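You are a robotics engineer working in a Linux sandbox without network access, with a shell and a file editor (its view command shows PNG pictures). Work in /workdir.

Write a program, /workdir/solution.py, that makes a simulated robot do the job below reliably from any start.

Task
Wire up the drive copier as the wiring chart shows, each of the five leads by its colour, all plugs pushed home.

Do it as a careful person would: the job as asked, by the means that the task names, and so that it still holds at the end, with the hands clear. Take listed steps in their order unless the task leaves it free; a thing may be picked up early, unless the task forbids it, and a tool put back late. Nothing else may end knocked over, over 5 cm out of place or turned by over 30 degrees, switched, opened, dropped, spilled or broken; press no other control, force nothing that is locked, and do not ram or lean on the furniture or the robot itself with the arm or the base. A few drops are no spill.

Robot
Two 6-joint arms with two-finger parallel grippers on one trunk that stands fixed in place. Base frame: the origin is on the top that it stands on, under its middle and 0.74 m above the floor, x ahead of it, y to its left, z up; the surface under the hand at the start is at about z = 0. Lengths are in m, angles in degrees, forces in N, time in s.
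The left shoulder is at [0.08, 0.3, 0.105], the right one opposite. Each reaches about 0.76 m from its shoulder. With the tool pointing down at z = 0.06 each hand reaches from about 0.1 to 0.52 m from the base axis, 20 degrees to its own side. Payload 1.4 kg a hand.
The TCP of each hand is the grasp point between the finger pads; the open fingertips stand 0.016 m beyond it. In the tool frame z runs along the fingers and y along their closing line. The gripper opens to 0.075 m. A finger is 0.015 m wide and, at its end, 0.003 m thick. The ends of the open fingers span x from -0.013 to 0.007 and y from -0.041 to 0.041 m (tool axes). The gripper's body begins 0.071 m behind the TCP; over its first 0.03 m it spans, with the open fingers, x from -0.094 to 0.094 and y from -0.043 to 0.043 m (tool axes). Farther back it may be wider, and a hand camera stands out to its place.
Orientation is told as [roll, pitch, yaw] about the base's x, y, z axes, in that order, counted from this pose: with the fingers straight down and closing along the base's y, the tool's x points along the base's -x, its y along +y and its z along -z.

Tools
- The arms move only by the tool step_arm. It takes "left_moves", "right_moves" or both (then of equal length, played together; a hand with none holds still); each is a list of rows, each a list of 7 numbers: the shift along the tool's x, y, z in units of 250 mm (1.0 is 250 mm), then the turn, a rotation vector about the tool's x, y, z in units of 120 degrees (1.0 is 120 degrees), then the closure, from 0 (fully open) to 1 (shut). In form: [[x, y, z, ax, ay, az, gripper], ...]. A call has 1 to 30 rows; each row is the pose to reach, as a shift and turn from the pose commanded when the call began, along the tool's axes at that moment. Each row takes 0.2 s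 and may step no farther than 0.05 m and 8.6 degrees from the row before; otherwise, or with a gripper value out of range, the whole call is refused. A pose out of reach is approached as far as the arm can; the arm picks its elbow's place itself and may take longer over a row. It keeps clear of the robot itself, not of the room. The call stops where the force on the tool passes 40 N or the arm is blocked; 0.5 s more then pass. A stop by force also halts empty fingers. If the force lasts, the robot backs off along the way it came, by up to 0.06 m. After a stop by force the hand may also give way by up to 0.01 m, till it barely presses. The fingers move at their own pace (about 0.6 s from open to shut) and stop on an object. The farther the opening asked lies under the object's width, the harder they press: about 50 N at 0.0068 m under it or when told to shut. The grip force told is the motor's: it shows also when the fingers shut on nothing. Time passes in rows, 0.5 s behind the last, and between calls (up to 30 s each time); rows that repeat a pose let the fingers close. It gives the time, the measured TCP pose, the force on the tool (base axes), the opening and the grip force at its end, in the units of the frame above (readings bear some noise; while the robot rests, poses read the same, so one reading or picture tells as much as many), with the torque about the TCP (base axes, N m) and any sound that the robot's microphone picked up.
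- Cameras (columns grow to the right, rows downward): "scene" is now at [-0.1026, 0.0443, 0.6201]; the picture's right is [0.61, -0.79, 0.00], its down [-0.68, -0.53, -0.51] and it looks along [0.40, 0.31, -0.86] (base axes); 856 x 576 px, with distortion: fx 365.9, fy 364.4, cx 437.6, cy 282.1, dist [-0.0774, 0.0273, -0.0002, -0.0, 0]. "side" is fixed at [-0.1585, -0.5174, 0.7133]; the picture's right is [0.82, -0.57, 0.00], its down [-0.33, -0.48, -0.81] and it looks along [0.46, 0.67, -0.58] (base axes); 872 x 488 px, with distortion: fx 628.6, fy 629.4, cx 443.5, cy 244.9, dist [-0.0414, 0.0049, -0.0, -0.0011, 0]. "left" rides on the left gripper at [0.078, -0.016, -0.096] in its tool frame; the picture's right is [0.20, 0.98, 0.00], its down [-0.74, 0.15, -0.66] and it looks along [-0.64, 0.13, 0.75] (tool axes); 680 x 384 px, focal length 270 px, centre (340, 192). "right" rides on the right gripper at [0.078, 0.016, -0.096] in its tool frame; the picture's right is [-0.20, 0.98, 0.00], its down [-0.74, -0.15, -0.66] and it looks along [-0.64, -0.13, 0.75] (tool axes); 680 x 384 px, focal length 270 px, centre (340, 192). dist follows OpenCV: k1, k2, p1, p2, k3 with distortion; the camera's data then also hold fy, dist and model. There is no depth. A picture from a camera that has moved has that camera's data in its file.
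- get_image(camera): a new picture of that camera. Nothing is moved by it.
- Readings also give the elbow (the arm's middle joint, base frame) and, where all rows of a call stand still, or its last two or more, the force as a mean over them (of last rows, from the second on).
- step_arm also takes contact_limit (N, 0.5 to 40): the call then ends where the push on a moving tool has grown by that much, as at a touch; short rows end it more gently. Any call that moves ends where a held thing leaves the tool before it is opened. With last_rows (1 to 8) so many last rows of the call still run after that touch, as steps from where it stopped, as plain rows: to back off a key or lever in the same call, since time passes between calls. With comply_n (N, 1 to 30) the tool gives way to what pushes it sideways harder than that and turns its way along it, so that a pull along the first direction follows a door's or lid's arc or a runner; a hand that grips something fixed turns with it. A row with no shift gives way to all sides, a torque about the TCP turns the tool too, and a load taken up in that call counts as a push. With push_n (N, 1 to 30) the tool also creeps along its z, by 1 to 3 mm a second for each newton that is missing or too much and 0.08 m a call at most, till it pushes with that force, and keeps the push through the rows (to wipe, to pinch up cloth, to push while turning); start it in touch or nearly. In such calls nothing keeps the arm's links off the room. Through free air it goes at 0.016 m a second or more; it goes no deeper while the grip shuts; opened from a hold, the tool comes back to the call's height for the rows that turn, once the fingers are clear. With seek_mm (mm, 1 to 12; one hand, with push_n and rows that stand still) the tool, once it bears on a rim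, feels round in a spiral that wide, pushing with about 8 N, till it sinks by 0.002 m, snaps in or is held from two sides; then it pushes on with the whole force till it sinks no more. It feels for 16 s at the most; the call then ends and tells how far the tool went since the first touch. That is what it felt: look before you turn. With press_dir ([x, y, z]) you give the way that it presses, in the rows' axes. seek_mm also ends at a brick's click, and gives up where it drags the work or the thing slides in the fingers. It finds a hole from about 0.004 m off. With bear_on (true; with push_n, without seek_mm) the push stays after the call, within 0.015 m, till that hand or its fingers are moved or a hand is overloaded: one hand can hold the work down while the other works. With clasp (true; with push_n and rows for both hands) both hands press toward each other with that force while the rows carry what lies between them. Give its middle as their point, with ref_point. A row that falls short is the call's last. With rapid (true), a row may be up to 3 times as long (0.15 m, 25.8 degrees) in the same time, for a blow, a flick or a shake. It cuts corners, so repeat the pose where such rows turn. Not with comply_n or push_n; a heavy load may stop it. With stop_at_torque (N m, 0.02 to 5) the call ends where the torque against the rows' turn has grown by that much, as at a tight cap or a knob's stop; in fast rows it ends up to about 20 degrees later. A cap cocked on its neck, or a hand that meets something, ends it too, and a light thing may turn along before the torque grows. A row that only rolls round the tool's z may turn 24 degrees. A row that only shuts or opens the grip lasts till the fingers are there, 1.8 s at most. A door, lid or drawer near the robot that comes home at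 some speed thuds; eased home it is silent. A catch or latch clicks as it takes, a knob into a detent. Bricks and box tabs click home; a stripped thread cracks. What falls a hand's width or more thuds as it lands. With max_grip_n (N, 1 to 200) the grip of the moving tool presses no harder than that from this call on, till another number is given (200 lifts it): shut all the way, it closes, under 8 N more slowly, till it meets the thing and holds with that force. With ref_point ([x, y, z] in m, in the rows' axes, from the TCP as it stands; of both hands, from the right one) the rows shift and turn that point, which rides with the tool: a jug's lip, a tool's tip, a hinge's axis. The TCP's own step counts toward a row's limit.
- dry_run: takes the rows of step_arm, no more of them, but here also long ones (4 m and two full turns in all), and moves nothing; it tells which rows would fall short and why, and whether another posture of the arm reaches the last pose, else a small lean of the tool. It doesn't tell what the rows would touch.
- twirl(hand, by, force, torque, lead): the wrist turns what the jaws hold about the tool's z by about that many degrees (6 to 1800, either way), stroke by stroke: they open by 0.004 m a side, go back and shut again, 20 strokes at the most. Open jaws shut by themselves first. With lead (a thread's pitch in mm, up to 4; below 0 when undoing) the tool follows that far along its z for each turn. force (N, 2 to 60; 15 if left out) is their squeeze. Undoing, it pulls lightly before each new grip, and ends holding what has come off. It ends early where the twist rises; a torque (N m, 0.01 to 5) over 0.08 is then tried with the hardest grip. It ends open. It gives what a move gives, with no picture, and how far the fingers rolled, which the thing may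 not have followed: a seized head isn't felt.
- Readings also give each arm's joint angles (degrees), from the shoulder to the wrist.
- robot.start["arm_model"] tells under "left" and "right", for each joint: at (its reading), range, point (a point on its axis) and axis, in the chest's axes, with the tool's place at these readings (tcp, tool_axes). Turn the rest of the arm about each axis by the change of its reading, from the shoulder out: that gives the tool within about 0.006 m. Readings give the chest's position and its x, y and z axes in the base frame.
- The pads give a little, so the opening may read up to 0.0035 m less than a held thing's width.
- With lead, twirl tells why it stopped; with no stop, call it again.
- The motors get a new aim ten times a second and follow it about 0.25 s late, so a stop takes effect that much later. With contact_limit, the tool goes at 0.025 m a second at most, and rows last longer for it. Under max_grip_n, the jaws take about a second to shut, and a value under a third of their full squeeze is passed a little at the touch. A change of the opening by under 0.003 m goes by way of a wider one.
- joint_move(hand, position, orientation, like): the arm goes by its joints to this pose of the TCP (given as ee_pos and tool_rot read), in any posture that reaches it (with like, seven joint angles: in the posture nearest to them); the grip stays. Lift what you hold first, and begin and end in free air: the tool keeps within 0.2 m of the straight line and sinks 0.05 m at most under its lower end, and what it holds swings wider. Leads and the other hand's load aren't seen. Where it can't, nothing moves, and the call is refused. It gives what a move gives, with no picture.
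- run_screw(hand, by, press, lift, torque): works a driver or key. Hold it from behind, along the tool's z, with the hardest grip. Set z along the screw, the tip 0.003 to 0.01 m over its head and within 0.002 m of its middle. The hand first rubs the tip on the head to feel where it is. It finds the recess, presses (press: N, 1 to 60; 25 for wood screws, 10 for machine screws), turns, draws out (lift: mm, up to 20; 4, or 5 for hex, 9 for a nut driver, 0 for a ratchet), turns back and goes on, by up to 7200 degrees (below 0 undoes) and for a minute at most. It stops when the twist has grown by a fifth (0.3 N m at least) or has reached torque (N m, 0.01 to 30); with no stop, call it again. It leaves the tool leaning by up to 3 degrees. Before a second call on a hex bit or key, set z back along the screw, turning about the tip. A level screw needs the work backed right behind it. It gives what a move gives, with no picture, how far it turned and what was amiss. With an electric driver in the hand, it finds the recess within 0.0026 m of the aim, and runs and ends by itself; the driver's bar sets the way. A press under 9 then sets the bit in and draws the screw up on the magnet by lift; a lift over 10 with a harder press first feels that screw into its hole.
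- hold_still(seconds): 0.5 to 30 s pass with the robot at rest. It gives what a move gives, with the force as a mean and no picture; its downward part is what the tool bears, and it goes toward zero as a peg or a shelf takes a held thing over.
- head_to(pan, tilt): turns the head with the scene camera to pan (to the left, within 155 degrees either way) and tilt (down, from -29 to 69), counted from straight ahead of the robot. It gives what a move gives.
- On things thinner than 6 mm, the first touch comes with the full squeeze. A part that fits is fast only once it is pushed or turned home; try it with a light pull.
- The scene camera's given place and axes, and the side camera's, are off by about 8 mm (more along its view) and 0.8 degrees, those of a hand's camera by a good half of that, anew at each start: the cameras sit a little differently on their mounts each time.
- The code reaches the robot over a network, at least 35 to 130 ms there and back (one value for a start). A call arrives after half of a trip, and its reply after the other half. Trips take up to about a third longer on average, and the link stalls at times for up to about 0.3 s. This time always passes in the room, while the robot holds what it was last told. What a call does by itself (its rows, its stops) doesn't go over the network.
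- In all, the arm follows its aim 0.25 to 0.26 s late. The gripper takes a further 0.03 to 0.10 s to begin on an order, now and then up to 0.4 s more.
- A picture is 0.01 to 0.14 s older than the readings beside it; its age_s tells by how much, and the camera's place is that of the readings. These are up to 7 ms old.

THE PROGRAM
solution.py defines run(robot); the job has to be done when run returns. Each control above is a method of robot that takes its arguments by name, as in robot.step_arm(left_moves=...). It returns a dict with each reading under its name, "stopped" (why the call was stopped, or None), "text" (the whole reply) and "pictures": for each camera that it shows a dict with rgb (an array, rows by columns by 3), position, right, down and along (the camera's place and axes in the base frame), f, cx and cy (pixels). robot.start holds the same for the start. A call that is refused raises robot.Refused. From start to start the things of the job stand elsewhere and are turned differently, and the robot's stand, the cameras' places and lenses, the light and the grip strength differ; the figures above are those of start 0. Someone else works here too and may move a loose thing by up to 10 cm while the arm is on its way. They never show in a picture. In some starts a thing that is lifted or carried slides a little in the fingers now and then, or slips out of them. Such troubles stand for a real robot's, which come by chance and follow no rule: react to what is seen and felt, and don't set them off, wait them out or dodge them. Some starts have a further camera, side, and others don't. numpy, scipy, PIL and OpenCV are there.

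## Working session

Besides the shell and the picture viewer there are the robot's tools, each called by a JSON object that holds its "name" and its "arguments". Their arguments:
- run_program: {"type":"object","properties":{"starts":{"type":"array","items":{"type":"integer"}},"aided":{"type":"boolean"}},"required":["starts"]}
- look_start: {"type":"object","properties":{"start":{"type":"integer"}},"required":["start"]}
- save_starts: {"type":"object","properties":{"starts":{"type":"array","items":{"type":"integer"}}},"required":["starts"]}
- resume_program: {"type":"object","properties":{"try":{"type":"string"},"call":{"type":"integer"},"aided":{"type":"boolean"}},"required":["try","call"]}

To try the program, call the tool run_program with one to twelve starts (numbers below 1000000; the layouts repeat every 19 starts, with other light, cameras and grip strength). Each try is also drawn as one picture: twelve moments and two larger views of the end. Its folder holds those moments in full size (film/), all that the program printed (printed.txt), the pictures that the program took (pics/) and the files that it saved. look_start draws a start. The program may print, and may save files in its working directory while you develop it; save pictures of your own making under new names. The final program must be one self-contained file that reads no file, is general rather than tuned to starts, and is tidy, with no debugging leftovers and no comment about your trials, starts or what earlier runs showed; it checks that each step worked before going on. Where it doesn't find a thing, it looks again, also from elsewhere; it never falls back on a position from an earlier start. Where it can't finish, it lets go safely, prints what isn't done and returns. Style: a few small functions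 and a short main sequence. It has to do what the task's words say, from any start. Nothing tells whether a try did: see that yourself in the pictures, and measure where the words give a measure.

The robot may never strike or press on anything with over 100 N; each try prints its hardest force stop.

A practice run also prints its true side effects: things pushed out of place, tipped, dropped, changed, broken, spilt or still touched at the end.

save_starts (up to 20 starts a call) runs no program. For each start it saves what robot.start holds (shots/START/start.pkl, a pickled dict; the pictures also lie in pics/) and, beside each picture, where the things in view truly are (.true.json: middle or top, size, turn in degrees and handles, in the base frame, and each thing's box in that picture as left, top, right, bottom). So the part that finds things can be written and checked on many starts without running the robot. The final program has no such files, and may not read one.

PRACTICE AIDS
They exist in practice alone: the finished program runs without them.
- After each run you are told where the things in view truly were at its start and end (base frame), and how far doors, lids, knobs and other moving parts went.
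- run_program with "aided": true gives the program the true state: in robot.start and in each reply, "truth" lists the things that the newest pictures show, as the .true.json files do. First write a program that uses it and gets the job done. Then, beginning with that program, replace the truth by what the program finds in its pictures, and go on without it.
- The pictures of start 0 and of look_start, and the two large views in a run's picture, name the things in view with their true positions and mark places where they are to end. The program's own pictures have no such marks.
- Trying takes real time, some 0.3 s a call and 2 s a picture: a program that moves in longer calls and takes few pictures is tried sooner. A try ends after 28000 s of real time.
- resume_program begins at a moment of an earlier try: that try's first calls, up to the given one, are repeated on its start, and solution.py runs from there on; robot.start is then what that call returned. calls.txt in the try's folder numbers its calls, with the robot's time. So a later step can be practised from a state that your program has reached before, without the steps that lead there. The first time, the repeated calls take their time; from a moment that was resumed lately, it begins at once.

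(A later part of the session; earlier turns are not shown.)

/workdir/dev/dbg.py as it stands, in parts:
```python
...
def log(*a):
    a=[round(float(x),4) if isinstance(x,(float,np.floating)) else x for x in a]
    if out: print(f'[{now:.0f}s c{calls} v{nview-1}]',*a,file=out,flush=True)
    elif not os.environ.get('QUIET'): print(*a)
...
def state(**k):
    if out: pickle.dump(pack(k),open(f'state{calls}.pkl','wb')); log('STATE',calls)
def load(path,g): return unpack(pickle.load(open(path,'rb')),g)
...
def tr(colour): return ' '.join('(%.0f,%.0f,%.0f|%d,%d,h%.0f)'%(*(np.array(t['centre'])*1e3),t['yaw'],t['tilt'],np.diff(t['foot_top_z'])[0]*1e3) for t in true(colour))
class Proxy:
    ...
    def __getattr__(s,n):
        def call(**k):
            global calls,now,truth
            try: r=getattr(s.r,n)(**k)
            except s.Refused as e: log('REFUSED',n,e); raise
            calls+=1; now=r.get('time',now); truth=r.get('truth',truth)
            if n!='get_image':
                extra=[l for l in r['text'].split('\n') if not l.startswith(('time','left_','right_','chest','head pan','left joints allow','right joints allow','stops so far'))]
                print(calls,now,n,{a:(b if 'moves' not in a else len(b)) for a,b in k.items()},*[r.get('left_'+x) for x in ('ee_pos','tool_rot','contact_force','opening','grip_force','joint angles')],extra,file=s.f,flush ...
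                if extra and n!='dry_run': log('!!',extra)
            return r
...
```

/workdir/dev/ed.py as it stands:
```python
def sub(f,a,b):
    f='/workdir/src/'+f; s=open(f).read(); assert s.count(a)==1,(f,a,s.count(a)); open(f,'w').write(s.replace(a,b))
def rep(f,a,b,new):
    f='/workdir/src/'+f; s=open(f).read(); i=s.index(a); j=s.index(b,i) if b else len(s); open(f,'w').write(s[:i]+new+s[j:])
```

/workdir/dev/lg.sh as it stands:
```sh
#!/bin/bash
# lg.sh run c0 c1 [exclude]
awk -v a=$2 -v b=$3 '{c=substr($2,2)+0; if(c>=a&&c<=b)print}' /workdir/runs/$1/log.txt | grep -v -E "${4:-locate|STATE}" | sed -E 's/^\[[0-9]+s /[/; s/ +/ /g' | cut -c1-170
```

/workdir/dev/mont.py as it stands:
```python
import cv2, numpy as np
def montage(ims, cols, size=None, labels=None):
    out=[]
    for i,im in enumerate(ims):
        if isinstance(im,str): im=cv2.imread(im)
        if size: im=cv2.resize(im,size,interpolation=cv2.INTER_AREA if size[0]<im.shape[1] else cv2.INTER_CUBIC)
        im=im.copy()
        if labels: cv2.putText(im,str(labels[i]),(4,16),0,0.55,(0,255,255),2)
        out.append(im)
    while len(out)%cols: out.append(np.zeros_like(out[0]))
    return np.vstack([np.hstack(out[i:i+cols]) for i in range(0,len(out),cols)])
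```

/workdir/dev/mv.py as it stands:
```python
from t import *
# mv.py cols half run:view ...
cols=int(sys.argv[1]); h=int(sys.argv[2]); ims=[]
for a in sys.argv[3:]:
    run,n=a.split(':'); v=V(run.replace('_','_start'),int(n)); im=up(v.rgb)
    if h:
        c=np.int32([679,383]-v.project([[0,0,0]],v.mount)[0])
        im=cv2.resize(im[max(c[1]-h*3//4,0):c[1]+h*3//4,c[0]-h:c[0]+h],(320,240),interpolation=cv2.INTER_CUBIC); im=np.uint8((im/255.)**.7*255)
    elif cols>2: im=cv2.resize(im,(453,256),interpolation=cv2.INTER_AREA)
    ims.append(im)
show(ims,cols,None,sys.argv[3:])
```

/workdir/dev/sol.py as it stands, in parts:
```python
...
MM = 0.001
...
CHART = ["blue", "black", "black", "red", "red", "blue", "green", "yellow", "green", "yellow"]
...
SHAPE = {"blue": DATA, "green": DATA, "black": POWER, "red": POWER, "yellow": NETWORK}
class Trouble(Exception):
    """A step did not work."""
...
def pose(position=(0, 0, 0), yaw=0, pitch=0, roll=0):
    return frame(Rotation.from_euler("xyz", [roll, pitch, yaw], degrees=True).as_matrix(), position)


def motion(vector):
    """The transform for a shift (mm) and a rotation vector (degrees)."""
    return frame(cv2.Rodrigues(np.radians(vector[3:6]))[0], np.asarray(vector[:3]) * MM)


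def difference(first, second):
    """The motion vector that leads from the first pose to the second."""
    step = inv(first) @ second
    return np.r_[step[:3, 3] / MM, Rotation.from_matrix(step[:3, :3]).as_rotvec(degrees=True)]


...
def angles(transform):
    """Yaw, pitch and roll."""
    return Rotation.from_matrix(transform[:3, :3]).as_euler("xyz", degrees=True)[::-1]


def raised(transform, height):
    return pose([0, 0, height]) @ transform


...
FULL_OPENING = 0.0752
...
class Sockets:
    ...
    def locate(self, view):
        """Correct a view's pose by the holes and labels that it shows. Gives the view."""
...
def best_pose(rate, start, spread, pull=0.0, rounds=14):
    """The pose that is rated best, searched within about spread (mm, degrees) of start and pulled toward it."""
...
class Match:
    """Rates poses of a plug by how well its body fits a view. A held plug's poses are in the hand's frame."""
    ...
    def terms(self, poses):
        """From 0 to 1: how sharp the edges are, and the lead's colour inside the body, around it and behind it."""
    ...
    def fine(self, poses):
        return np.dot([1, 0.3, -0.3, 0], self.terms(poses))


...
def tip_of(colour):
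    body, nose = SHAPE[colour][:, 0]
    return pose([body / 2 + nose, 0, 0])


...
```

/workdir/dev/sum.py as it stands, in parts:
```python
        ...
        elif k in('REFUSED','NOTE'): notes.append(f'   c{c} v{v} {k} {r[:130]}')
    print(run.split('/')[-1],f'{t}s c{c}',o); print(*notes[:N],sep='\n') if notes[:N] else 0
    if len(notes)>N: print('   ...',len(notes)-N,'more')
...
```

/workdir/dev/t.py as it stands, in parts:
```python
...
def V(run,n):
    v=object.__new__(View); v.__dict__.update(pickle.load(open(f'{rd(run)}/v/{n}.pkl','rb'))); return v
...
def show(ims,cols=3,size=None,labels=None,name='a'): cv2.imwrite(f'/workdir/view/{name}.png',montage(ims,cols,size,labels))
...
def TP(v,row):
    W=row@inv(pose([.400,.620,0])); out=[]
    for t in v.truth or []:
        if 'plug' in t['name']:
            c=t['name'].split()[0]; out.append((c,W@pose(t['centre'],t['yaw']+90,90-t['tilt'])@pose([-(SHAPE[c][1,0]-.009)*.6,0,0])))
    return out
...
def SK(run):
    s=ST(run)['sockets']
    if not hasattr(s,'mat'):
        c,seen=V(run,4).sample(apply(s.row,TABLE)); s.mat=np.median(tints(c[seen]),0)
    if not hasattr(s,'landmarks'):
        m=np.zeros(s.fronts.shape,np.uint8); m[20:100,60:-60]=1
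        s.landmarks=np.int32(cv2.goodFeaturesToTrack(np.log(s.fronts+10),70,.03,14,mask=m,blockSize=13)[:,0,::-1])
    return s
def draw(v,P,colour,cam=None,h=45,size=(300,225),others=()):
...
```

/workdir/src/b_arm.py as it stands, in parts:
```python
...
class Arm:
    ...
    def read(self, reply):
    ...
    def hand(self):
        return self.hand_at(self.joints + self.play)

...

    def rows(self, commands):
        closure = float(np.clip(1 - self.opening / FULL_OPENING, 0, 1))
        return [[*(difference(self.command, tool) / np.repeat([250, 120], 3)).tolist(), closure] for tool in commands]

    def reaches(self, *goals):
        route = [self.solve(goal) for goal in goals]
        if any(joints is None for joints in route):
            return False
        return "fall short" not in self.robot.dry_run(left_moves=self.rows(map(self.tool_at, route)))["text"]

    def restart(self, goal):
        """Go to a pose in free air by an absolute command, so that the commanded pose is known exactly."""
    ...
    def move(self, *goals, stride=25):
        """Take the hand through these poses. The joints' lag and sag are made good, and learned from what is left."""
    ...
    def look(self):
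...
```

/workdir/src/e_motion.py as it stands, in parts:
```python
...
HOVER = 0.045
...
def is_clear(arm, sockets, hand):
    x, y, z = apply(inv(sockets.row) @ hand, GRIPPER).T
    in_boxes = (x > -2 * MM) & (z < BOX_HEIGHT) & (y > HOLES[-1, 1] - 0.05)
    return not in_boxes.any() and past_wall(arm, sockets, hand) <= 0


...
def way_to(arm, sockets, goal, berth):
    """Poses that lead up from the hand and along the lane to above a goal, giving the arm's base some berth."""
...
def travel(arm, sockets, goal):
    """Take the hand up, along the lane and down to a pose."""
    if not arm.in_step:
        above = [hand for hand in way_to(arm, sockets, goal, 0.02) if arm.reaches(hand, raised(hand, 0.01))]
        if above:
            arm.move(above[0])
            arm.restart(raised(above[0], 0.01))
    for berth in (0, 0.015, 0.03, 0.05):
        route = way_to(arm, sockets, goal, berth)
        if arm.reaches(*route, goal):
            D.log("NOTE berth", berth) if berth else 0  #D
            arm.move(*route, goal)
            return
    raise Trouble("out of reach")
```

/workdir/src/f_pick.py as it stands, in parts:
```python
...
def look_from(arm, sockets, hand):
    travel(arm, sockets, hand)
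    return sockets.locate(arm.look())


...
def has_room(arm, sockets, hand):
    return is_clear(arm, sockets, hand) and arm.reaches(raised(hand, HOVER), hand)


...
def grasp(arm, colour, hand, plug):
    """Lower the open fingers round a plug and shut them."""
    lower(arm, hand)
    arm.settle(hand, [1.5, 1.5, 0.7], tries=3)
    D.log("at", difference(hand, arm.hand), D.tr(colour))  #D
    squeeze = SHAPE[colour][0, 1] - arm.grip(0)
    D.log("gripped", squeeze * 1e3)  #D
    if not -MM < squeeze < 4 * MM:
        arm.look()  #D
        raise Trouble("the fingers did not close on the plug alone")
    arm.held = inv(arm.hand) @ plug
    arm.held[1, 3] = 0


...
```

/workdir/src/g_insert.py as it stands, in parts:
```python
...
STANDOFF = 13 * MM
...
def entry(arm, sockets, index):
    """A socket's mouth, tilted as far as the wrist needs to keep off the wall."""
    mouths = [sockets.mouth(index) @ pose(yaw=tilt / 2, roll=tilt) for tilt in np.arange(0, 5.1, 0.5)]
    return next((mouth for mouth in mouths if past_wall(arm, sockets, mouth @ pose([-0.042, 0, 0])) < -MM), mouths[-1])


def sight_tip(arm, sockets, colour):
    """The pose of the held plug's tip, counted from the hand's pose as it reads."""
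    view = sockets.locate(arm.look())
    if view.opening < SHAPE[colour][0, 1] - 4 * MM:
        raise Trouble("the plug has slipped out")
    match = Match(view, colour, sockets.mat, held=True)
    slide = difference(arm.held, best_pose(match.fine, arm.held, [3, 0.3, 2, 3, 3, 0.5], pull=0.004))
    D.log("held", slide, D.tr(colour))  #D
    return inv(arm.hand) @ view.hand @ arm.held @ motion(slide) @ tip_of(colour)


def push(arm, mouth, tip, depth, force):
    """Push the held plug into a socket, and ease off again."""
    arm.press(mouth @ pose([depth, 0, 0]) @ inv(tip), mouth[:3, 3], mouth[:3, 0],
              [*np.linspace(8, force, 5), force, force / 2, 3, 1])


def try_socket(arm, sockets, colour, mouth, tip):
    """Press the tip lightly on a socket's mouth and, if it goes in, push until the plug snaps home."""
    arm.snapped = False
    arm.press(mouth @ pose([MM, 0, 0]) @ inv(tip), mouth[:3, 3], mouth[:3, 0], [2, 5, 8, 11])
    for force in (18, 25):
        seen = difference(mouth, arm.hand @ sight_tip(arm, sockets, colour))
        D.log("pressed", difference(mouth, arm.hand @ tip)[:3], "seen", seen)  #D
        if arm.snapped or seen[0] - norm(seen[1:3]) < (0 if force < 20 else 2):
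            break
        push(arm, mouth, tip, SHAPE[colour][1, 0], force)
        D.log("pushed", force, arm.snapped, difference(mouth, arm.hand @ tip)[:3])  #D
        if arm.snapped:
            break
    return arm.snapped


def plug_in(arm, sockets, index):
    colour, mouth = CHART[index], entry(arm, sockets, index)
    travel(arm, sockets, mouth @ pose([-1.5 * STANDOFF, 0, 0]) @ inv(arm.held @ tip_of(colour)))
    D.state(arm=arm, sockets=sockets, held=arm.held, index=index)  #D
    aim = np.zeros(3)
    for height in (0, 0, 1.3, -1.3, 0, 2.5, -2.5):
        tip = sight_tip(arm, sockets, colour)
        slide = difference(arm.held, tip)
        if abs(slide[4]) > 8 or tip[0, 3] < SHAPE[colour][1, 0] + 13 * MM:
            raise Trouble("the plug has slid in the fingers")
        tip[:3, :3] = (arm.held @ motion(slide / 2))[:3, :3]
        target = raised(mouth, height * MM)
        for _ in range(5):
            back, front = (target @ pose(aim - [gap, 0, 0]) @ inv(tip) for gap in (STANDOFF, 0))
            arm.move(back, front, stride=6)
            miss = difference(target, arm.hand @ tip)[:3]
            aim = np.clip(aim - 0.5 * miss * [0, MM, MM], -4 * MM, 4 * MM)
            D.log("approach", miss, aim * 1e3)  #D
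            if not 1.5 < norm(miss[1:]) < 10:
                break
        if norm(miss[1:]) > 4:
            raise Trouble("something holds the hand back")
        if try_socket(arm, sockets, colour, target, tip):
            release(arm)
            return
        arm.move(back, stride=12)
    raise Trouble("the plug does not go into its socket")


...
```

View /workdir/runs/023_start33/film.png

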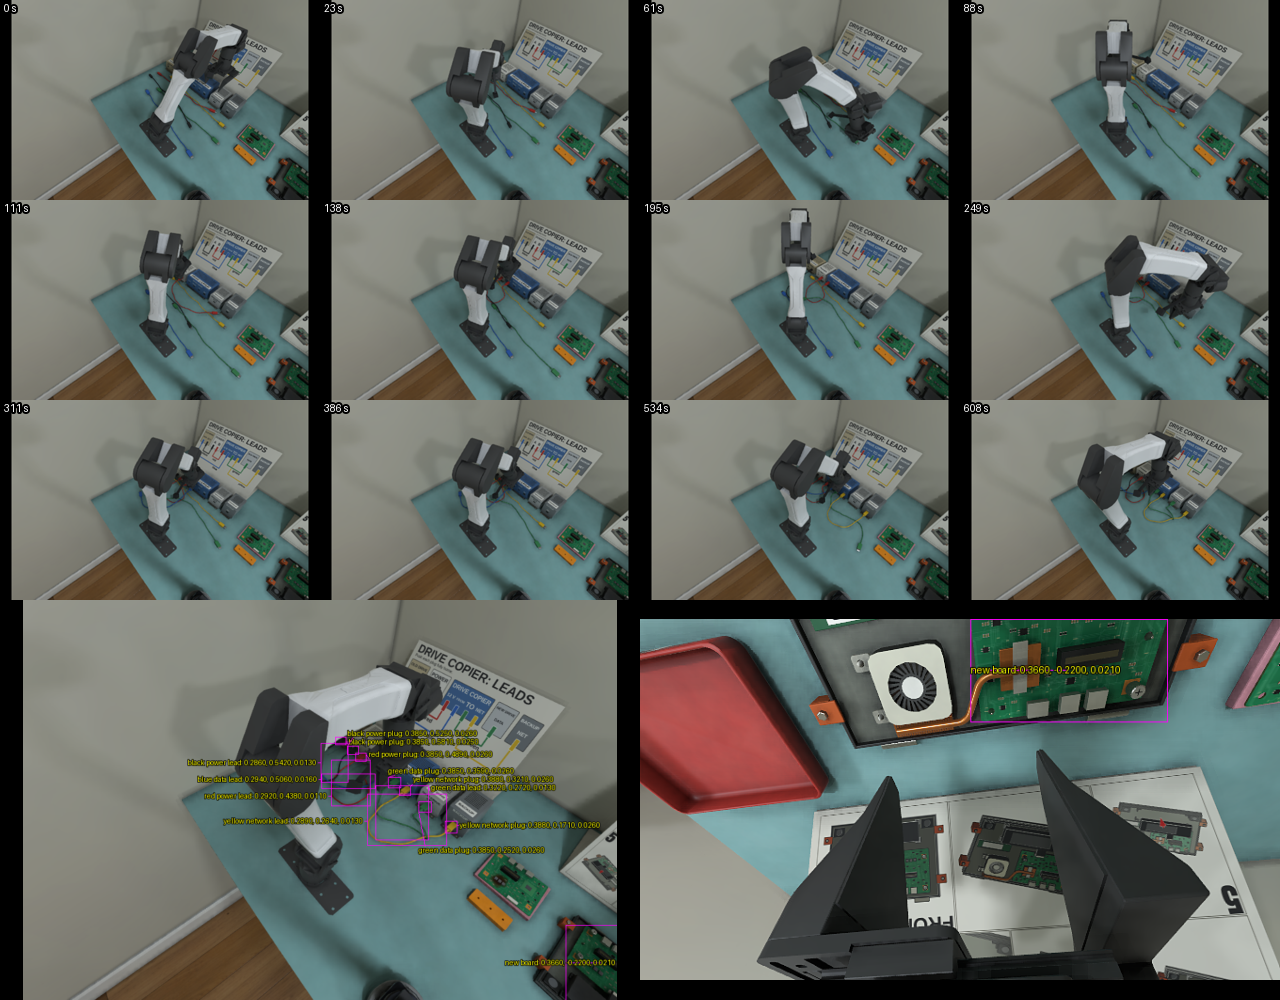

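```bash
cd /workdir && dev/lg.sh 023_start33 205 300 'STATE|locate|spot' | cut -c1-135 | sed 's/(1[0-9][0-9],5[0-9][0-9],[^)]*)//'; echo; dev/lg.sh 023_start36 270 300 'STATE|locate|spot'| cut -c1-115
```

```text
[c209 v47] grasp 0 0 -10
[c210 v47] !! ["left hand out of reach, approached as far as the arm can: row 8 (row 8: the arm would meet the robot's body; short by 0
[c210 v47] TROUBLE out of reach
[c226 v48] inspect 5 [-3.9 0.2 -0.11 2.42 12.16 1.51] [0.3] [0.93]
[c226 v48] ========= 5 blue [0.35 0.48 0.53 0.46 0.37 0.36] [ 0.03 -0.08 0.03 -0.13 0.03 0.01]
[c241 v52] grasp 0 0 -10
[c247 v53] grasp 0 0 -10
[c248 v53] at [ 0.7 -0.51 0.63 -0.02 0. 0.09]  (116,152,5|171,90,h10)
[c249 v53] gripped 1.3
[c253 v54] held [ 3.33 -0.22 0.53 -0.04 -1.2 0.35]  (357,398,25|-91,110,h25)
[c254 v54] approach [-1.25 -0.05 -1.96] [0. 0.02 0.98]
[c255 v54] approach [ 0.43 -0.43 1.07] [0. 0.24 0.44]
[c257 v55] held [ 2.32 -0.32 0.9 -0.37 -0.81 0.19]  (377,397,26|-91,110,h25)
[c257 v55] pressed [6.76 0.8 5.33] seen [ 3.34 -0.59 3.45 -0.16 -1.53 -0.19]
[c259 v56] held [ 4. -0.25 0.3 -1.05 -1.86 0.34]  (362,395,24|-91,109,h25)
[c260 v56] approach [-1.89 -1.79 -1.13] [0. 1.14 1.01]
[c261 v56] approach [ 0.83 -0.95 1.62] [0. 1.61 0.2 ]
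[c262 v56] approach [1.29 0.47 1.43] [ 0. 1.38 -0.51]
[c263 v56] approach [-0.77 -0.01 -2.08] [0. 1.38 0.53]
[c264 v56] approach [-0.89 1.69 0.14] [0. 0.54 0.46]
[c266 v57] held [ 2.27 -0.34 0.91 -0.92 -0.83 0.11]  (377,400,27|-90,110,h25)
[c266 v57] pressed [7.58 2.41 5.39] seen [ 3.13 3.2 4.02 -0.07 -1.71 0.16]
[c268 v58] held [ 2.82 -0.27 0.66 -0.87 -0.85 0.29]  (361,397,27|-91,109,h24)
[c269 v58] approach [1.47 1.18 1.64] [ 0. -0.05 -0.36]
[c270 v58] approach [ 1.21 0.35 -1.26] [ 0. -0.23 0.27]
[c272 v59] held [ 2.82 -0.27 0.64 -1.08 -0.8 0.08]  (377,399,25|-90,110,h25)
[c272 v59] pressed [6.77 0.81 3.16] seen [ 3.98 2.06 1.14 -0.58 -1.69 -0.05]
[c273 v59] pushed 18 False [3.73 1.21 0.65]
[c274 v60] held [ 2.89 -0.27 0.66 -1.38 -1.04 0.1 ]  (377,399,25|-90,109,h25)
[c274 v60] pressed [3.73 1.21 0.65] seen [ 3.36 2. 0.87 -0.67 -0.56 0.41]
[c276 v61] held [ 2.82 -0.27 0.75 -0.95 -1.29 0.25]  (361,398,24|-90,109,h25)
[c277 v61] approach [0.78 0.6 0.44] [ 0. -0.53 0.05]
[c279 v62] held [ 2.98 -0.29 0.59 -1.46 -0.9 0.09]  (377,398,24|-90,110,h25)
[c279 v62] pressed [6.7 0.48 3.95] seen [ 4. 1.24 2.37 -0.74 -1.54 -0.05]
[c280 v62] pushed 18 False [ 4.38 0.69 -0.42]
[c281 v63] held [ 2.78 -0.23 0.62 -1.37 -0.81 0.21]  (377,398,22|-90,108,h24)
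[c281 v63] pressed [ 4.38 0.69 -0.42] seen [ 3.57 1.01 -0.65 -0.58 0.14 0.56]
[c282 v63] !! ['stopped in row 14 (left hand): the arm was blocked; the commanded pose is now the measured one']
[c282 v63] pushed 25 False [ 7.39 -0.24 -1.68]
[c284 v64] held [ 3.23 -0.12 0.36 -1.93 1.7 0.16]  (370,397,27|-90,108,h24)
[c285 v64] approach [ 4.05 -1.23 2.54] [ 0. 0.09 -1.22]
[c286 v64] approach [ 4.51 -1.54 0.92] [ 0. 0.85 -1.68]
[c287 v64] approach [ 4.27 -0.3 -0.42] [ 0. 1. -1.47]
[c289 v65] held [ 3.66 -0.14 0.18 -1.92 1.67 0.05]  (377,398,23|-90,109,h24)
[c289 v65] pressed [ 7.31 -0.41 1.9 ] seen [ 4.81 0.62 -0.07 -0.94 -0.91 -0.04]
[c290 v65] pushed 18 False [ 4.81 0.04 -2.1 ]
[c291 v66] held [ 3.23 -0.2 0.32 -1.92 1.81 0.08]  (377,397,22|-90,108,h24)
[c291 v66] pressed [ 4.81 0.04 -2.1 ] seen [ 4.16 0.45 -2.06 -0.82 0.92 0.32]
[c292 v66] !! ['stopped in row 14 (left hand): the arm was blocked; the commanded pose is now the measured one']
[c292 v66] pushed 25 False [ 7.68 -0.29 -3.62]
[c294 v67] held [ 2.42 -0.17 0.56 -1.46 4.21 0.41]  (370,397,27|-90,108,h23)
[c295 v67] approach [3.57 0.64 0.37] [ 0. 0.68 -1.65]
[c297 v68] held [ 2.11 -0.21 0.66 -1.64 4.32 0.49]  (377,398,26|-90,108,h23)
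[c297 v68] pressed [6.52 0.02 2.35] seen [ 3.24 1.08 0.54 -0.91 0.59 0.3 ]
[c298 v68] pushed 18 False [ 3.69 0.21 -0.98]
[c299 v69] held [ 2.25 -0.2 0.6 -1.33 4.03 0.46]  (377,398,26|-90,106,h23)
[c299 v69] pressed [ 3.69 0.21 -0.98] seen [ 2.79 1.03 -0.78 -0.71 2. 0.73]

[c270 v62] grasp 0 0 0
[c271 v62] at [-0.21 -0.25 -0.26 -0.02 0.25 0.01] (222,373,5|2,90,h10) (201,-20,5|180,90,h10)
[c272 v62] gripped 1.6
[c277 v63] held [-2.23 0.13 0.44 -0.1 -2.59 -0.02] (356,360,27|-89,91,h10) (209,32,5|171,90,h10)
[c278 v63] approach [-2.51 -0.23 -1.62] [0. 0.12 0.81]
[c279 v63] approach [-2.27 -0.7 -0.95] [0. 0.47 1.28]
[c281 v64] held [-1.39 0.04 0.8 -0.28 0.2 0. ] (376,357,24|-90,89,h12) (210,37,5|169,90,h10)
[c281 v64] pressed [ 0.63 -1.07 0.57] seen [-0.88 -2.18 -2.08 -0.27 1.55 -0.09]
[c283 v65] held [-1.17 0.03 0.91 -0.62 0.89 -0.04] (366,357,27|-90,89,h11) (210,37,5|169,90,h10)
[c284 v65] approach [-1.71 -0.53 -0.35] [0. 0.74 1.46]
[c286 v66] held [-2.81 -0.35 1.47 0.77 -1.05 0.02] (380,359,25|-90,91,h11) (210,40,5|169,90,h10)
[c286 v66] pressed [ 5.28 -0.2 1.79] seen [ 1.65 -0.47 1.65 1.05 -2.52 0.05]
[c288 v67] held [-2.99 -0.29 1.5 -0.79 1.34 0.25] (365,359,27|-90,91,h12) (210,40,5|169,90,h10)
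[c289 v67] approach [-2.12 -0.03 -0.55] [0. 0.75 1.73]
[c291 v68] held [-2.48 -0.28 1.3 -0.18 -1.43 0.01] (380,359,26|-90,91,h11) (210,41,5|169,90,h10)
[c291 v68] pressed [ 3.73 -0.09 1.11] seen [ 1.79 -0.06 0.35 0.06 -2.67 -0.23]
[c292 v68] !! ['heard: snap']
[c292 v68] pushed 18 True [ 6.43 -0.09 -0.5 ]
[c294 v68] ========= 8 green [0.25 0.46 0.6 0.5 0.36 0.29] [ 0.09 -0.1 -0.03 -0.12 -0.08 0.11]
[c298 v69] grasp 0 0 0
```

```bash
cd /workdir/dev && cat e14.py; python3 mv.py 4 70 023_33:54 023_33:55 023_30:37 019_30:42 023_33:77 023_36:63 023_36:66 023_33:36
```

```text
from t import *
import re
os.environ['QUIET']='1'
cases=[]
for run in sorted(sum((glob.glob(f'/workdir/runs/{p}') for p in sys.argv[1:]),[])):
    S=SK(run); vs=[]; st=None; 
    for l in open(run+'/log.txt'):
        m=re.match(r'\[\d+s c(\d+) v(-?\d+)\] (\S+) ?(.*)',l)
        if not m: continue
        c,n,k,r=m.groups()
        if k=='STATE': st=c; vs=[]; snap=False
        if k=='!!' and 'snap' in r: snap=True
        if k=='held':
            vs.append(int(n))
            if snap:
                s=D.load(f'{run}/state{st}.pkl',vars(sol)); snap=False
                if 'index' not in s: continue
                i=s['index']; col=CHART[i]
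                v=S.locate(V(run,vs[-1])); tip=apply(inv(v.hand)@S.mouth(i),[SHAPE[col][1,0],0,0])
                cases.append(dict(run=run[14:],i=i,col=col,held=s['held'],tip=tip,views=[V(run,k) for k in (vs[0],vs[-2],vs[-1])],mat=S.mat))
pickle.dump(cases,open('/tmp/cases.pkl','wb')); print(len(cases))
```

View /workdir/view/a.png

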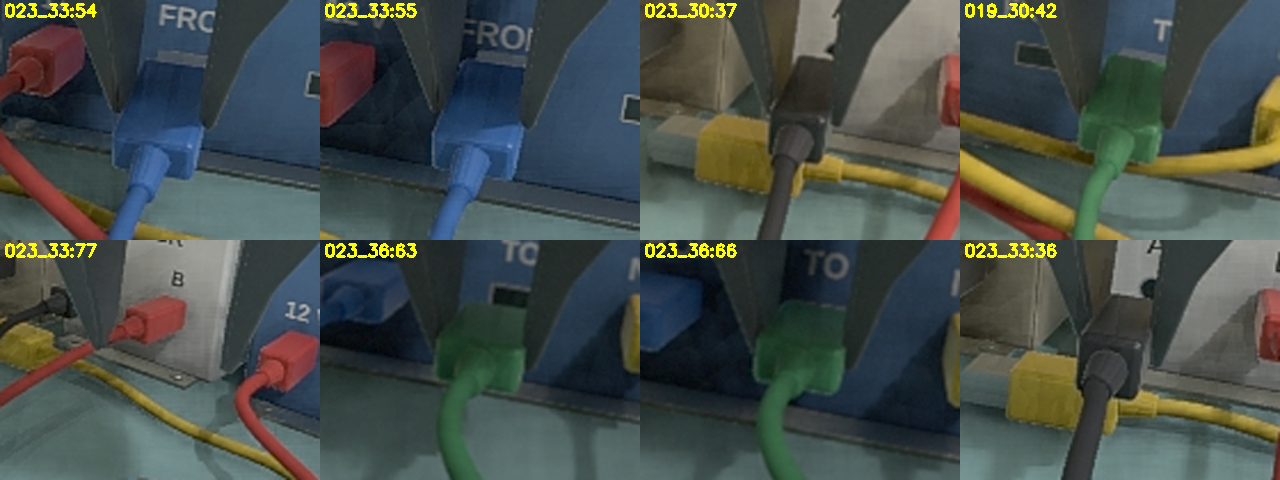

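```bash
cd /workdir/dev && cat > e17.py <<'E'
from t import *
import re
os.environ['QUIET']='1'
cases=[]
for run in sorted(sum((glob.glob(f'/workdir/runs/{p}') for p in sys.argv[1:]),[])):
    S=SK(run); st=None; k0=0
    for l in open(run+'/log.txt'):
        m=re.match(r'\[\d+s c(\d+) v(-?\d+)\] (\S+) ?(.*)',l)
        if not m: continue
        c,n,k,r=m.groups()
        if k=='STATE': st=c; k0=0
        if k=='held' and k0<2:
            k0+=1
            s=D.load(f'{run}/state{st}.pkl',vars(sol))
            if 'held' not in s: continue
            i=s['index']; col=CHART[i]; v=S.locate(V(run,int(n)))
            if v.opening<.008: continue
            P=[inv(v.hand)@p for c_,p in TP(v,S.row) if c_==col]; P=[p for p in P if norm(p[:3,3])<.025]
            if P: v.truth=None; cases.append(dict(run=run[14:].replace('start','')+':'+n,i=i,col=col,held=s['held'],true=P[0],v=v,mat=S.mat,first=k0==1))
pickle.dump(cases,open('/tmp/held.pkl','wb')); print(len(cases))
d=np.array([difference(c['held'],c['true']) for c in cases]); print(np.percentile(d,[2,10,50,90,98],axis=0))
print([(c['run'],c['i'],round(x[4])) for c,x in zip(cases,d) if abs(x[4])>6 and c['first']])
E
python3 e17.py '019*' '023*' '018*' '017*'
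```

```text
Traceback (most recent call last):
  File "/workdir/dev/e17.py", line 6, in <module>
    S=SK(run); st=None; k0=0
  File "/workdir/dev/t.py", line 23, in SK
    s=ST(run)['sockets']
      ~~^^^^^
  File "/workdir/dev/t.py", line 10, in ST
    def ST(run,k=0): return D.load(sorted(glob.glob(f'{rd(run)}/state*.pkl'),key=lambda s:int(s.split('state')[-1][:-4]))[k],vars(sol))
                                   ~~~~~~~~~~~~~~~~~~~~~~~~~~~~~~~~~~~~~~~~~~~~~~~~~~~~~~~~~~~~~~~~~~~~~~~~~~~~~~~~~~~~~~^^^
IndexError: list index out of range
```

```bash
cd /workdir/dev && sed -i "s/^    S=SK(run); st=None; k0=0/    if not glob.glob(run+'\/state*') or len(glob.glob(run+'\/v\/*'))<30: continue\n    S=SK(run); st=None; k0=0/" e17.py && python3 e17.py '019*' '023*' '018*' '017*' '016*' '015*'
```

```text
322
[[-6.85 -1.66 -0.59 -3.61 -3.37 -1.48]
 [-4.45 -1.45  0.3  -2.73 -1.19 -0.57]
 [-1.13 -1.05  1.49 -0.16 -0.26  0.22]
 [ 1.68 -0.6   3.02  0.38  1.18  0.85]
 [ 3.55 -0.3   3.92  1.65  4.77  1.53]]
[('017_8:55', 5, -10), ('019_30:42', 6, -15), ('019_30:60', 6, 10), ('019_30:148', 6, 11), ('023_30:37', 2, -11), ('023_33:54', 5, -19)]
```

```bash
cd /workdir/dev && cat > e18.py <<'E'
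from t import *
cases=pickle.load(open('/tmp/held.pkl','rb'))
def v0(m,h): return best_pose(m.fine,h,[3,.3,2,3,3,.5],pull=.004)
def v1(m,h): return best_pose(m.fine,h,[3,.3,2,0,9,0],pull=.004)
def v2(m,h):
    P=np.array([best_pose(m.fine,h@pose(pitch=p),[3,.3,2,0,4,0],pull=.004,rounds=7) for p in (0,-10,-20,10)])
    return P[(m.fine(P)+[.01,0,0,0]).argmax()]
def v3(m,h):
    r=lambda P: np.dot([1,.6,-.6,0],m.terms(P))
    return best_pose(r,h,[3,.3,2,0,9,0],pull=.004)
def v4(m,h): return best_pose(m.fine,v3(m,h),[2,.3,1,2,2,.5],pull=.004,rounds=8)
def ev(f,cs):
    E=[]
    for c in cs:
        m=Match(c['v'],c['col'],c['mat'],held=True); s=f(m,c['held']); T=tip_of(c['col'])
        E.append(np.r_[((s@T)[:3,3]-(c['true']@T)[:3,3])*1e3,difference(c['held'],s)[4],difference(c['held'],c['true'])[4]])
    return np.array(E)
if __name__=='__main__':
  tp=np.array([difference(c['held'],c['true'])[4] for c in cases]); cs=[c for k,(c,t) in enumerate(zip(cases,tp)) if abs(t)>4 or k%3==0]
  for f in (v0,v1,v2,v3,v4):
    E=ev(f,cs); big=abs(E[:,4])>4; col=np.array([c['col'] for c in cs]); pe=E[:,3]-E[:,4]
    print(f.__name__,'big',[(round(a),round(b)) for a,b in E[big,3:]])
    print('   ',' | '.join(f"{k[:3]} x{E[m,0].mean():.1f}±{E[m,0].std():.1f} z{E[m,2].mean():.1f}±{E[m,2].std():.1f} p{pe[m].mean():.1f}±{pe[m].std():.1f}" for k in SHAPE for m in [(col==k)&~big]))
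E
time python3 e18.py
```

```text
v0 big [(0, -10), (-10, -15), (-11, -14), (2, 10), (9, 11), (10, 12), (7, 5), (3, 6), (-8, -11), (5, 4), (-1, -19), (-1, -19), (0, 5), (6, 5)]
    blu x1.1±1.5 z-0.5±0.7 p0.2±1.6 | gre x0.5±1.5 z-0.4±0.6 p-0.0±1.8 | bla x2.4±1.8 z-1.2±0.8 p0.0±1.7 | red x1.7±3.2 z-0.9±0.6 p0.2±0.7 | yel x0.2±1.0 z-0.4±0.6 p0.5±1.0
v1 big [(-11, -10), (-11, -15), (-22, -14), (7, 10), (16, 11), (16, 12), (7, 5), (6, 6), (-9, -11), (-8, 4), (-15, -19), (-19, -19), (-2, 5), (6, 5)]
    blu x1.1±1.5 z-0.5±0.7 p0.2±1.8 | gre x0.5±1.7 z-0.2±0.7 p-0.7±2.0 | bla x2.4±1.8 z-1.9±2.4 p1.2±5.0 | red x1.1±3.5 z-0.5±1.1 p-0.9±3.2 | yel x0.2±1.0 z-0.3±0.9 p0.1±2.1
v2 big [(-26, -10), (-11, -15), (-22, -14), (6, 10), (16, 11), (16, 12), (7, 5), (6, 6), (-8, -11), (-13, 4), (-15, -19), (-19, -19), (-2, 5), (6, 5)]
    blu x1.1±1.5 z-0.5±0.7 p0.2±1.7 | gre x0.5±1.7 z-0.3±0.6 p-0.1±1.9 | bla x2.4±1.8 z-2.6±3.8 p2.4±6.7 | red x1.0±3.7 z-1.4±3.1 p1.0±4.2 | yel x0.3±0.9 z-0.5±0.7 p0.6±1.0
v3 big [(-12, -10), (-11, -15), (-20, -14), (7, 10), (16, 11), (16, 12), (7, 5), (6, 6), (-8, -11), (-8, 4), (-16, -19), (-19, -19), (-2, 5), (6, 5)]
    blu x0.3±2.5 z0.1±1.4 p-1.3±3.9 | gre x-0.0±1.4 z0.1±0.7 p-1.1±2.3 | bla x1.9±2.1 z-2.3±3.7 p1.4±7.7 | red x1.1±3.6 z-0.4±1.6 p-1.2±4.2 | yel x0.1±1.5 z-0.3±0.9 p0.1±2.1
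v4 big [(-12, -10), (-11, -15), (-21, -14), (7, 10), (16, 11), (16, 12), (7, 5), (6, 6), (-9, -11), (-8, 4), (-16, -19), (-19, -19), (-2, 5), (6, 5)]
    blu x-0.1±2.4 z0.2±1.4 p-1.2±4.0 | gre x-0.1±1.5 z0.1±0.7 p-0.9±2.2 | bla x2.0±2.0 z-2.4±3.9 p1.6±7.6 | red x1.2±3.7 z-0.4±1.6 p-1.3±4.2 | yel x0.1±1.5 z-0.3±0.9 p0.2±2.1
real	0m56.639s
user	0m55.032s
sys	0m1.737s
```

```bash
cd /workdir/dev && cat > e19.py <<'E'
from e18 import *
ims=[];L=[]
for c in cases[::2]:
    m=Match(c['v'],c['col'],c['mat'],held=True); s=v2(m,c['held']); d=difference(c['true'],s)
    if abs(d[4])>5 or abs(d[0])>5:
        ims.append(draw(c['v'],s,c['col'],c['v'].mount,h=40,size=(320,280),others=[c['true']@pose([0,MM,-MM])])); L.append(f"{c['run']} x{d[0]:.0f} p{d[4]:.0f}")
print(len(ims)); show(ims[::max(1,len(ims)//12)][:12],4,None,L[::max(1,len(ims)//12)][:12])
E
python3 e19.py
```

```text
13
```

View /workdir/view/a.png

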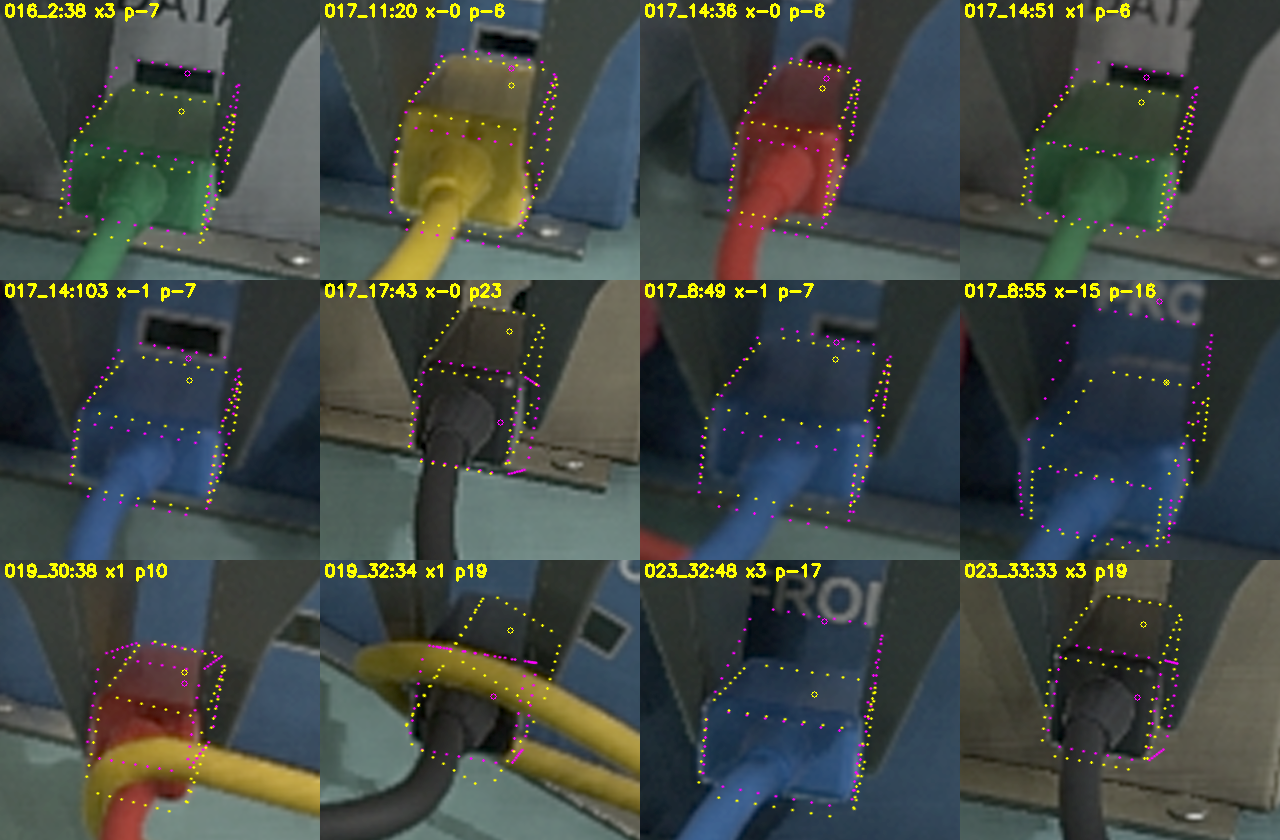

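```bash
cd /workdir && grep -l -E "slipped|leaves the tool|left the" runs/*/log.txt runs/*/replies.txt | head; cat runs/*/log.txt | grep -o "heard: [a-z, ]*" | sort | uniq -c; cd dev; python3 - <<'E'
from ed import *
rep('b_arm.py','    def rows(self','    def reaches','''    def rows(self, commands):
        closure = float(np.clip(1 - self.opening / FULL_OPENING, 0, 1))
        steps = np.array([difference(self.command, tool) for tool in commands])
        for before, turn in zip(steps[:, 3:], steps[1:, 3:]):
            if norm(turn - before) > 240:  # past a half turn, keep going the same way round
                turn *= 1 - 360 / norm(turn)
        return [[*(step / np.repeat([250, 120], 3)).tolist(), closure] for step in steps]

''')
sub('e_motion.py','''        above = [hand for hand in way_to(arm, sockets, goal, 0.02) if arm.reaches(hand, raised(hand, 0.01))]
        if above:
            arm.move(above[0])
            arm.restart(raised(above[0], 0.01))
''','''        for hand in way_to(arm, sockets, goal, 0.02):
            if arm.reaches(hand, raised(hand, 0.01)):
                arm.move(hand)
                arm.restart(raised(hand, 0.01))
                break
''')
sub('f_pick.py','''    return is_clear(arm, sockets, hand) and arm.reaches(raised(hand, HOVER), hand)
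''','''    inward = pose((arm.points[0] - hand[:3, 3]) * [0.04, 0.04, 0]) @ hand
    return is_clear(arm, sockets, hand) and arm.reaches(raised(inward, HOVER), raised(inward, 0.015), inward, hand)
''')
rep('g_insert.py','def sight_tip','def push','''def sight_hold(arm, sockets, colour, views, spread):
    """How far the plug has slid in the fingers, as a motion vector."""
    if views[-1].opening < SHAPE[colour][0, 1] - 4 * MM:
        raise Trouble("the plug has slipped out")
    matches = [Match(view, colour, sockets.mat, held=True) for view in views]
    seen = best_pose(lambda poses: np.mean([match.fine(poses) for match in matches], 0), arm.held, spread, pull=0.004)
    D.log("held" if len(views) == 1 else "hold", difference(arm.held, seen), D.tr(colour))  #D
    return difference(arm.held, seen)


def sight_tip(arm, sockets, colour):
    """The pose of the held plug's tip, counted from the hand's pose as it reads."""
    view = sockets.locate(arm.look())
    slide = sight_hold(arm, sockets, colour, [view], [1.5, 0.3, 1, 0, 1.5, 0])
    tip = inv(arm.hand) @ view.hand @ arm.held @ motion(slide) @ tip_of(colour)
    if not -8 < angles(tip)[1] < 12 or tip[0, 3] < SHAPE[colour][1, 0] + 13 * MM:
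        raise Trouble("the plug has slid in the fingers")
    return tip


def present(arm, sockets, index):
    """Bring the held plug before its socket, and see how it lies in the fingers, against the mat and the box."""
    colour, mouth = CHART[index], entry(arm, sockets, index)
    stations = (sockets.mouth(max(index, 1)) @ pose([-0.1, 0, 0.025], pitch=25),
                mouth @ pose([-2 * STANDOFF, 0, 0]) @ inv(arm.held @ tip_of(colour)))
    views = [look_from(arm, sockets, hand) for hand in stations]
    D.state(arm=arm, sockets=sockets, held=arm.held, index=index)  #D
    arm.held = arm.held @ motion(sight_hold(arm, sockets, colour, views, [3, 0.3, 2, 0, 8, 0]))
    return mouth


''')
sub('g_insert.py','< (0 if force < 20 else 2)','< (-1.5 if force < 20 else 2)')
rep('g_insert.py','    colour, mouth = CHART[index], entry(arm, sockets, index)\n    travel(arm, sockets, mouth @ pose([-1.5','        target = raised','''    colour, mouth = CHART[index], present(arm, sockets, index)
    aim = np.zeros(3)
    for height in (0, 0, 1.3, -1.3, 0, 2.5, -2.5):
        tip = sight_tip(arm, sockets, colour)
        tip[:3, :3] = motion(0.7 * difference(np.eye(4), tip))[:3, :3]
''')
sub('f_pick.py','squeeze < 4 * MM','squeeze < 2.7 * MM')
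s=open('dbg.py').read()
s=s.replace("truth=r.get('truth',truth)\n","truth=r.get('truth',truth); track(r)\n")
s+='''
YS=[.620,.582,.526,.490,.436,.398,.360,.322,.253,.172]; CH="blue black black red red blue green yellow green yellow".split(); last={}
def track(r):
    for c in set(CH):
        ps=[t for t in r.get('truth') or [] if t['name'].startswith(c) and 'plug' in t['name']]
        for i in [i for i in range(10) if CH[i]==c]:
            m=[t for t in ps if abs(t['centre'][1]-YS[i])<.006 and t['centre'][0]>.37 and t['centre'][2]>.018]
            if m: last[i]=round(m[0]['centre'][0]*1e3)-(388 if c=='yellow' else 385)
            elif len(ps)==2: last[i]='out'
    open('final.txt','w').write(str([last.get(i) for i in range(10)]))
'''
open('dbg.py','w').write(s)
s=open('sum.py').read()
s=s.replace("f'{t}s c{c}',o)","f'{t}s c{c}',o,open(run+'/final.txt').read().replace(' ','') if glob.glob(run+'/final.txt') else '')")
open('sum.py','w').write(s)
E
cd ..; cat runs/0[12]*/log.txt | grep gripped | awk '{printf "%.0f\n", $NF*2}' | sort -n | uniq -c | awk '{printf "%s:%s ", $2/2,$1}'; python3 dev/build.py dev
```

```text
runs/012_start12/log.txt
runs/012_start7/log.txt
runs/017_start11/log.txt
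runs/017_start14/log.txt
runs/017_start17/log.txt
runs/017_start8/log.txt
runs/012_start12/replies.txt
runs/012_start7/replies.txt
      1 heard: pop
      1 heard: pop, pop
    145 heard: snap
-1.5:26 -1:40 -0.5:1 0.5:1 1:62 1.5:51 11.5:1 12:10 15:5 17:10 
```

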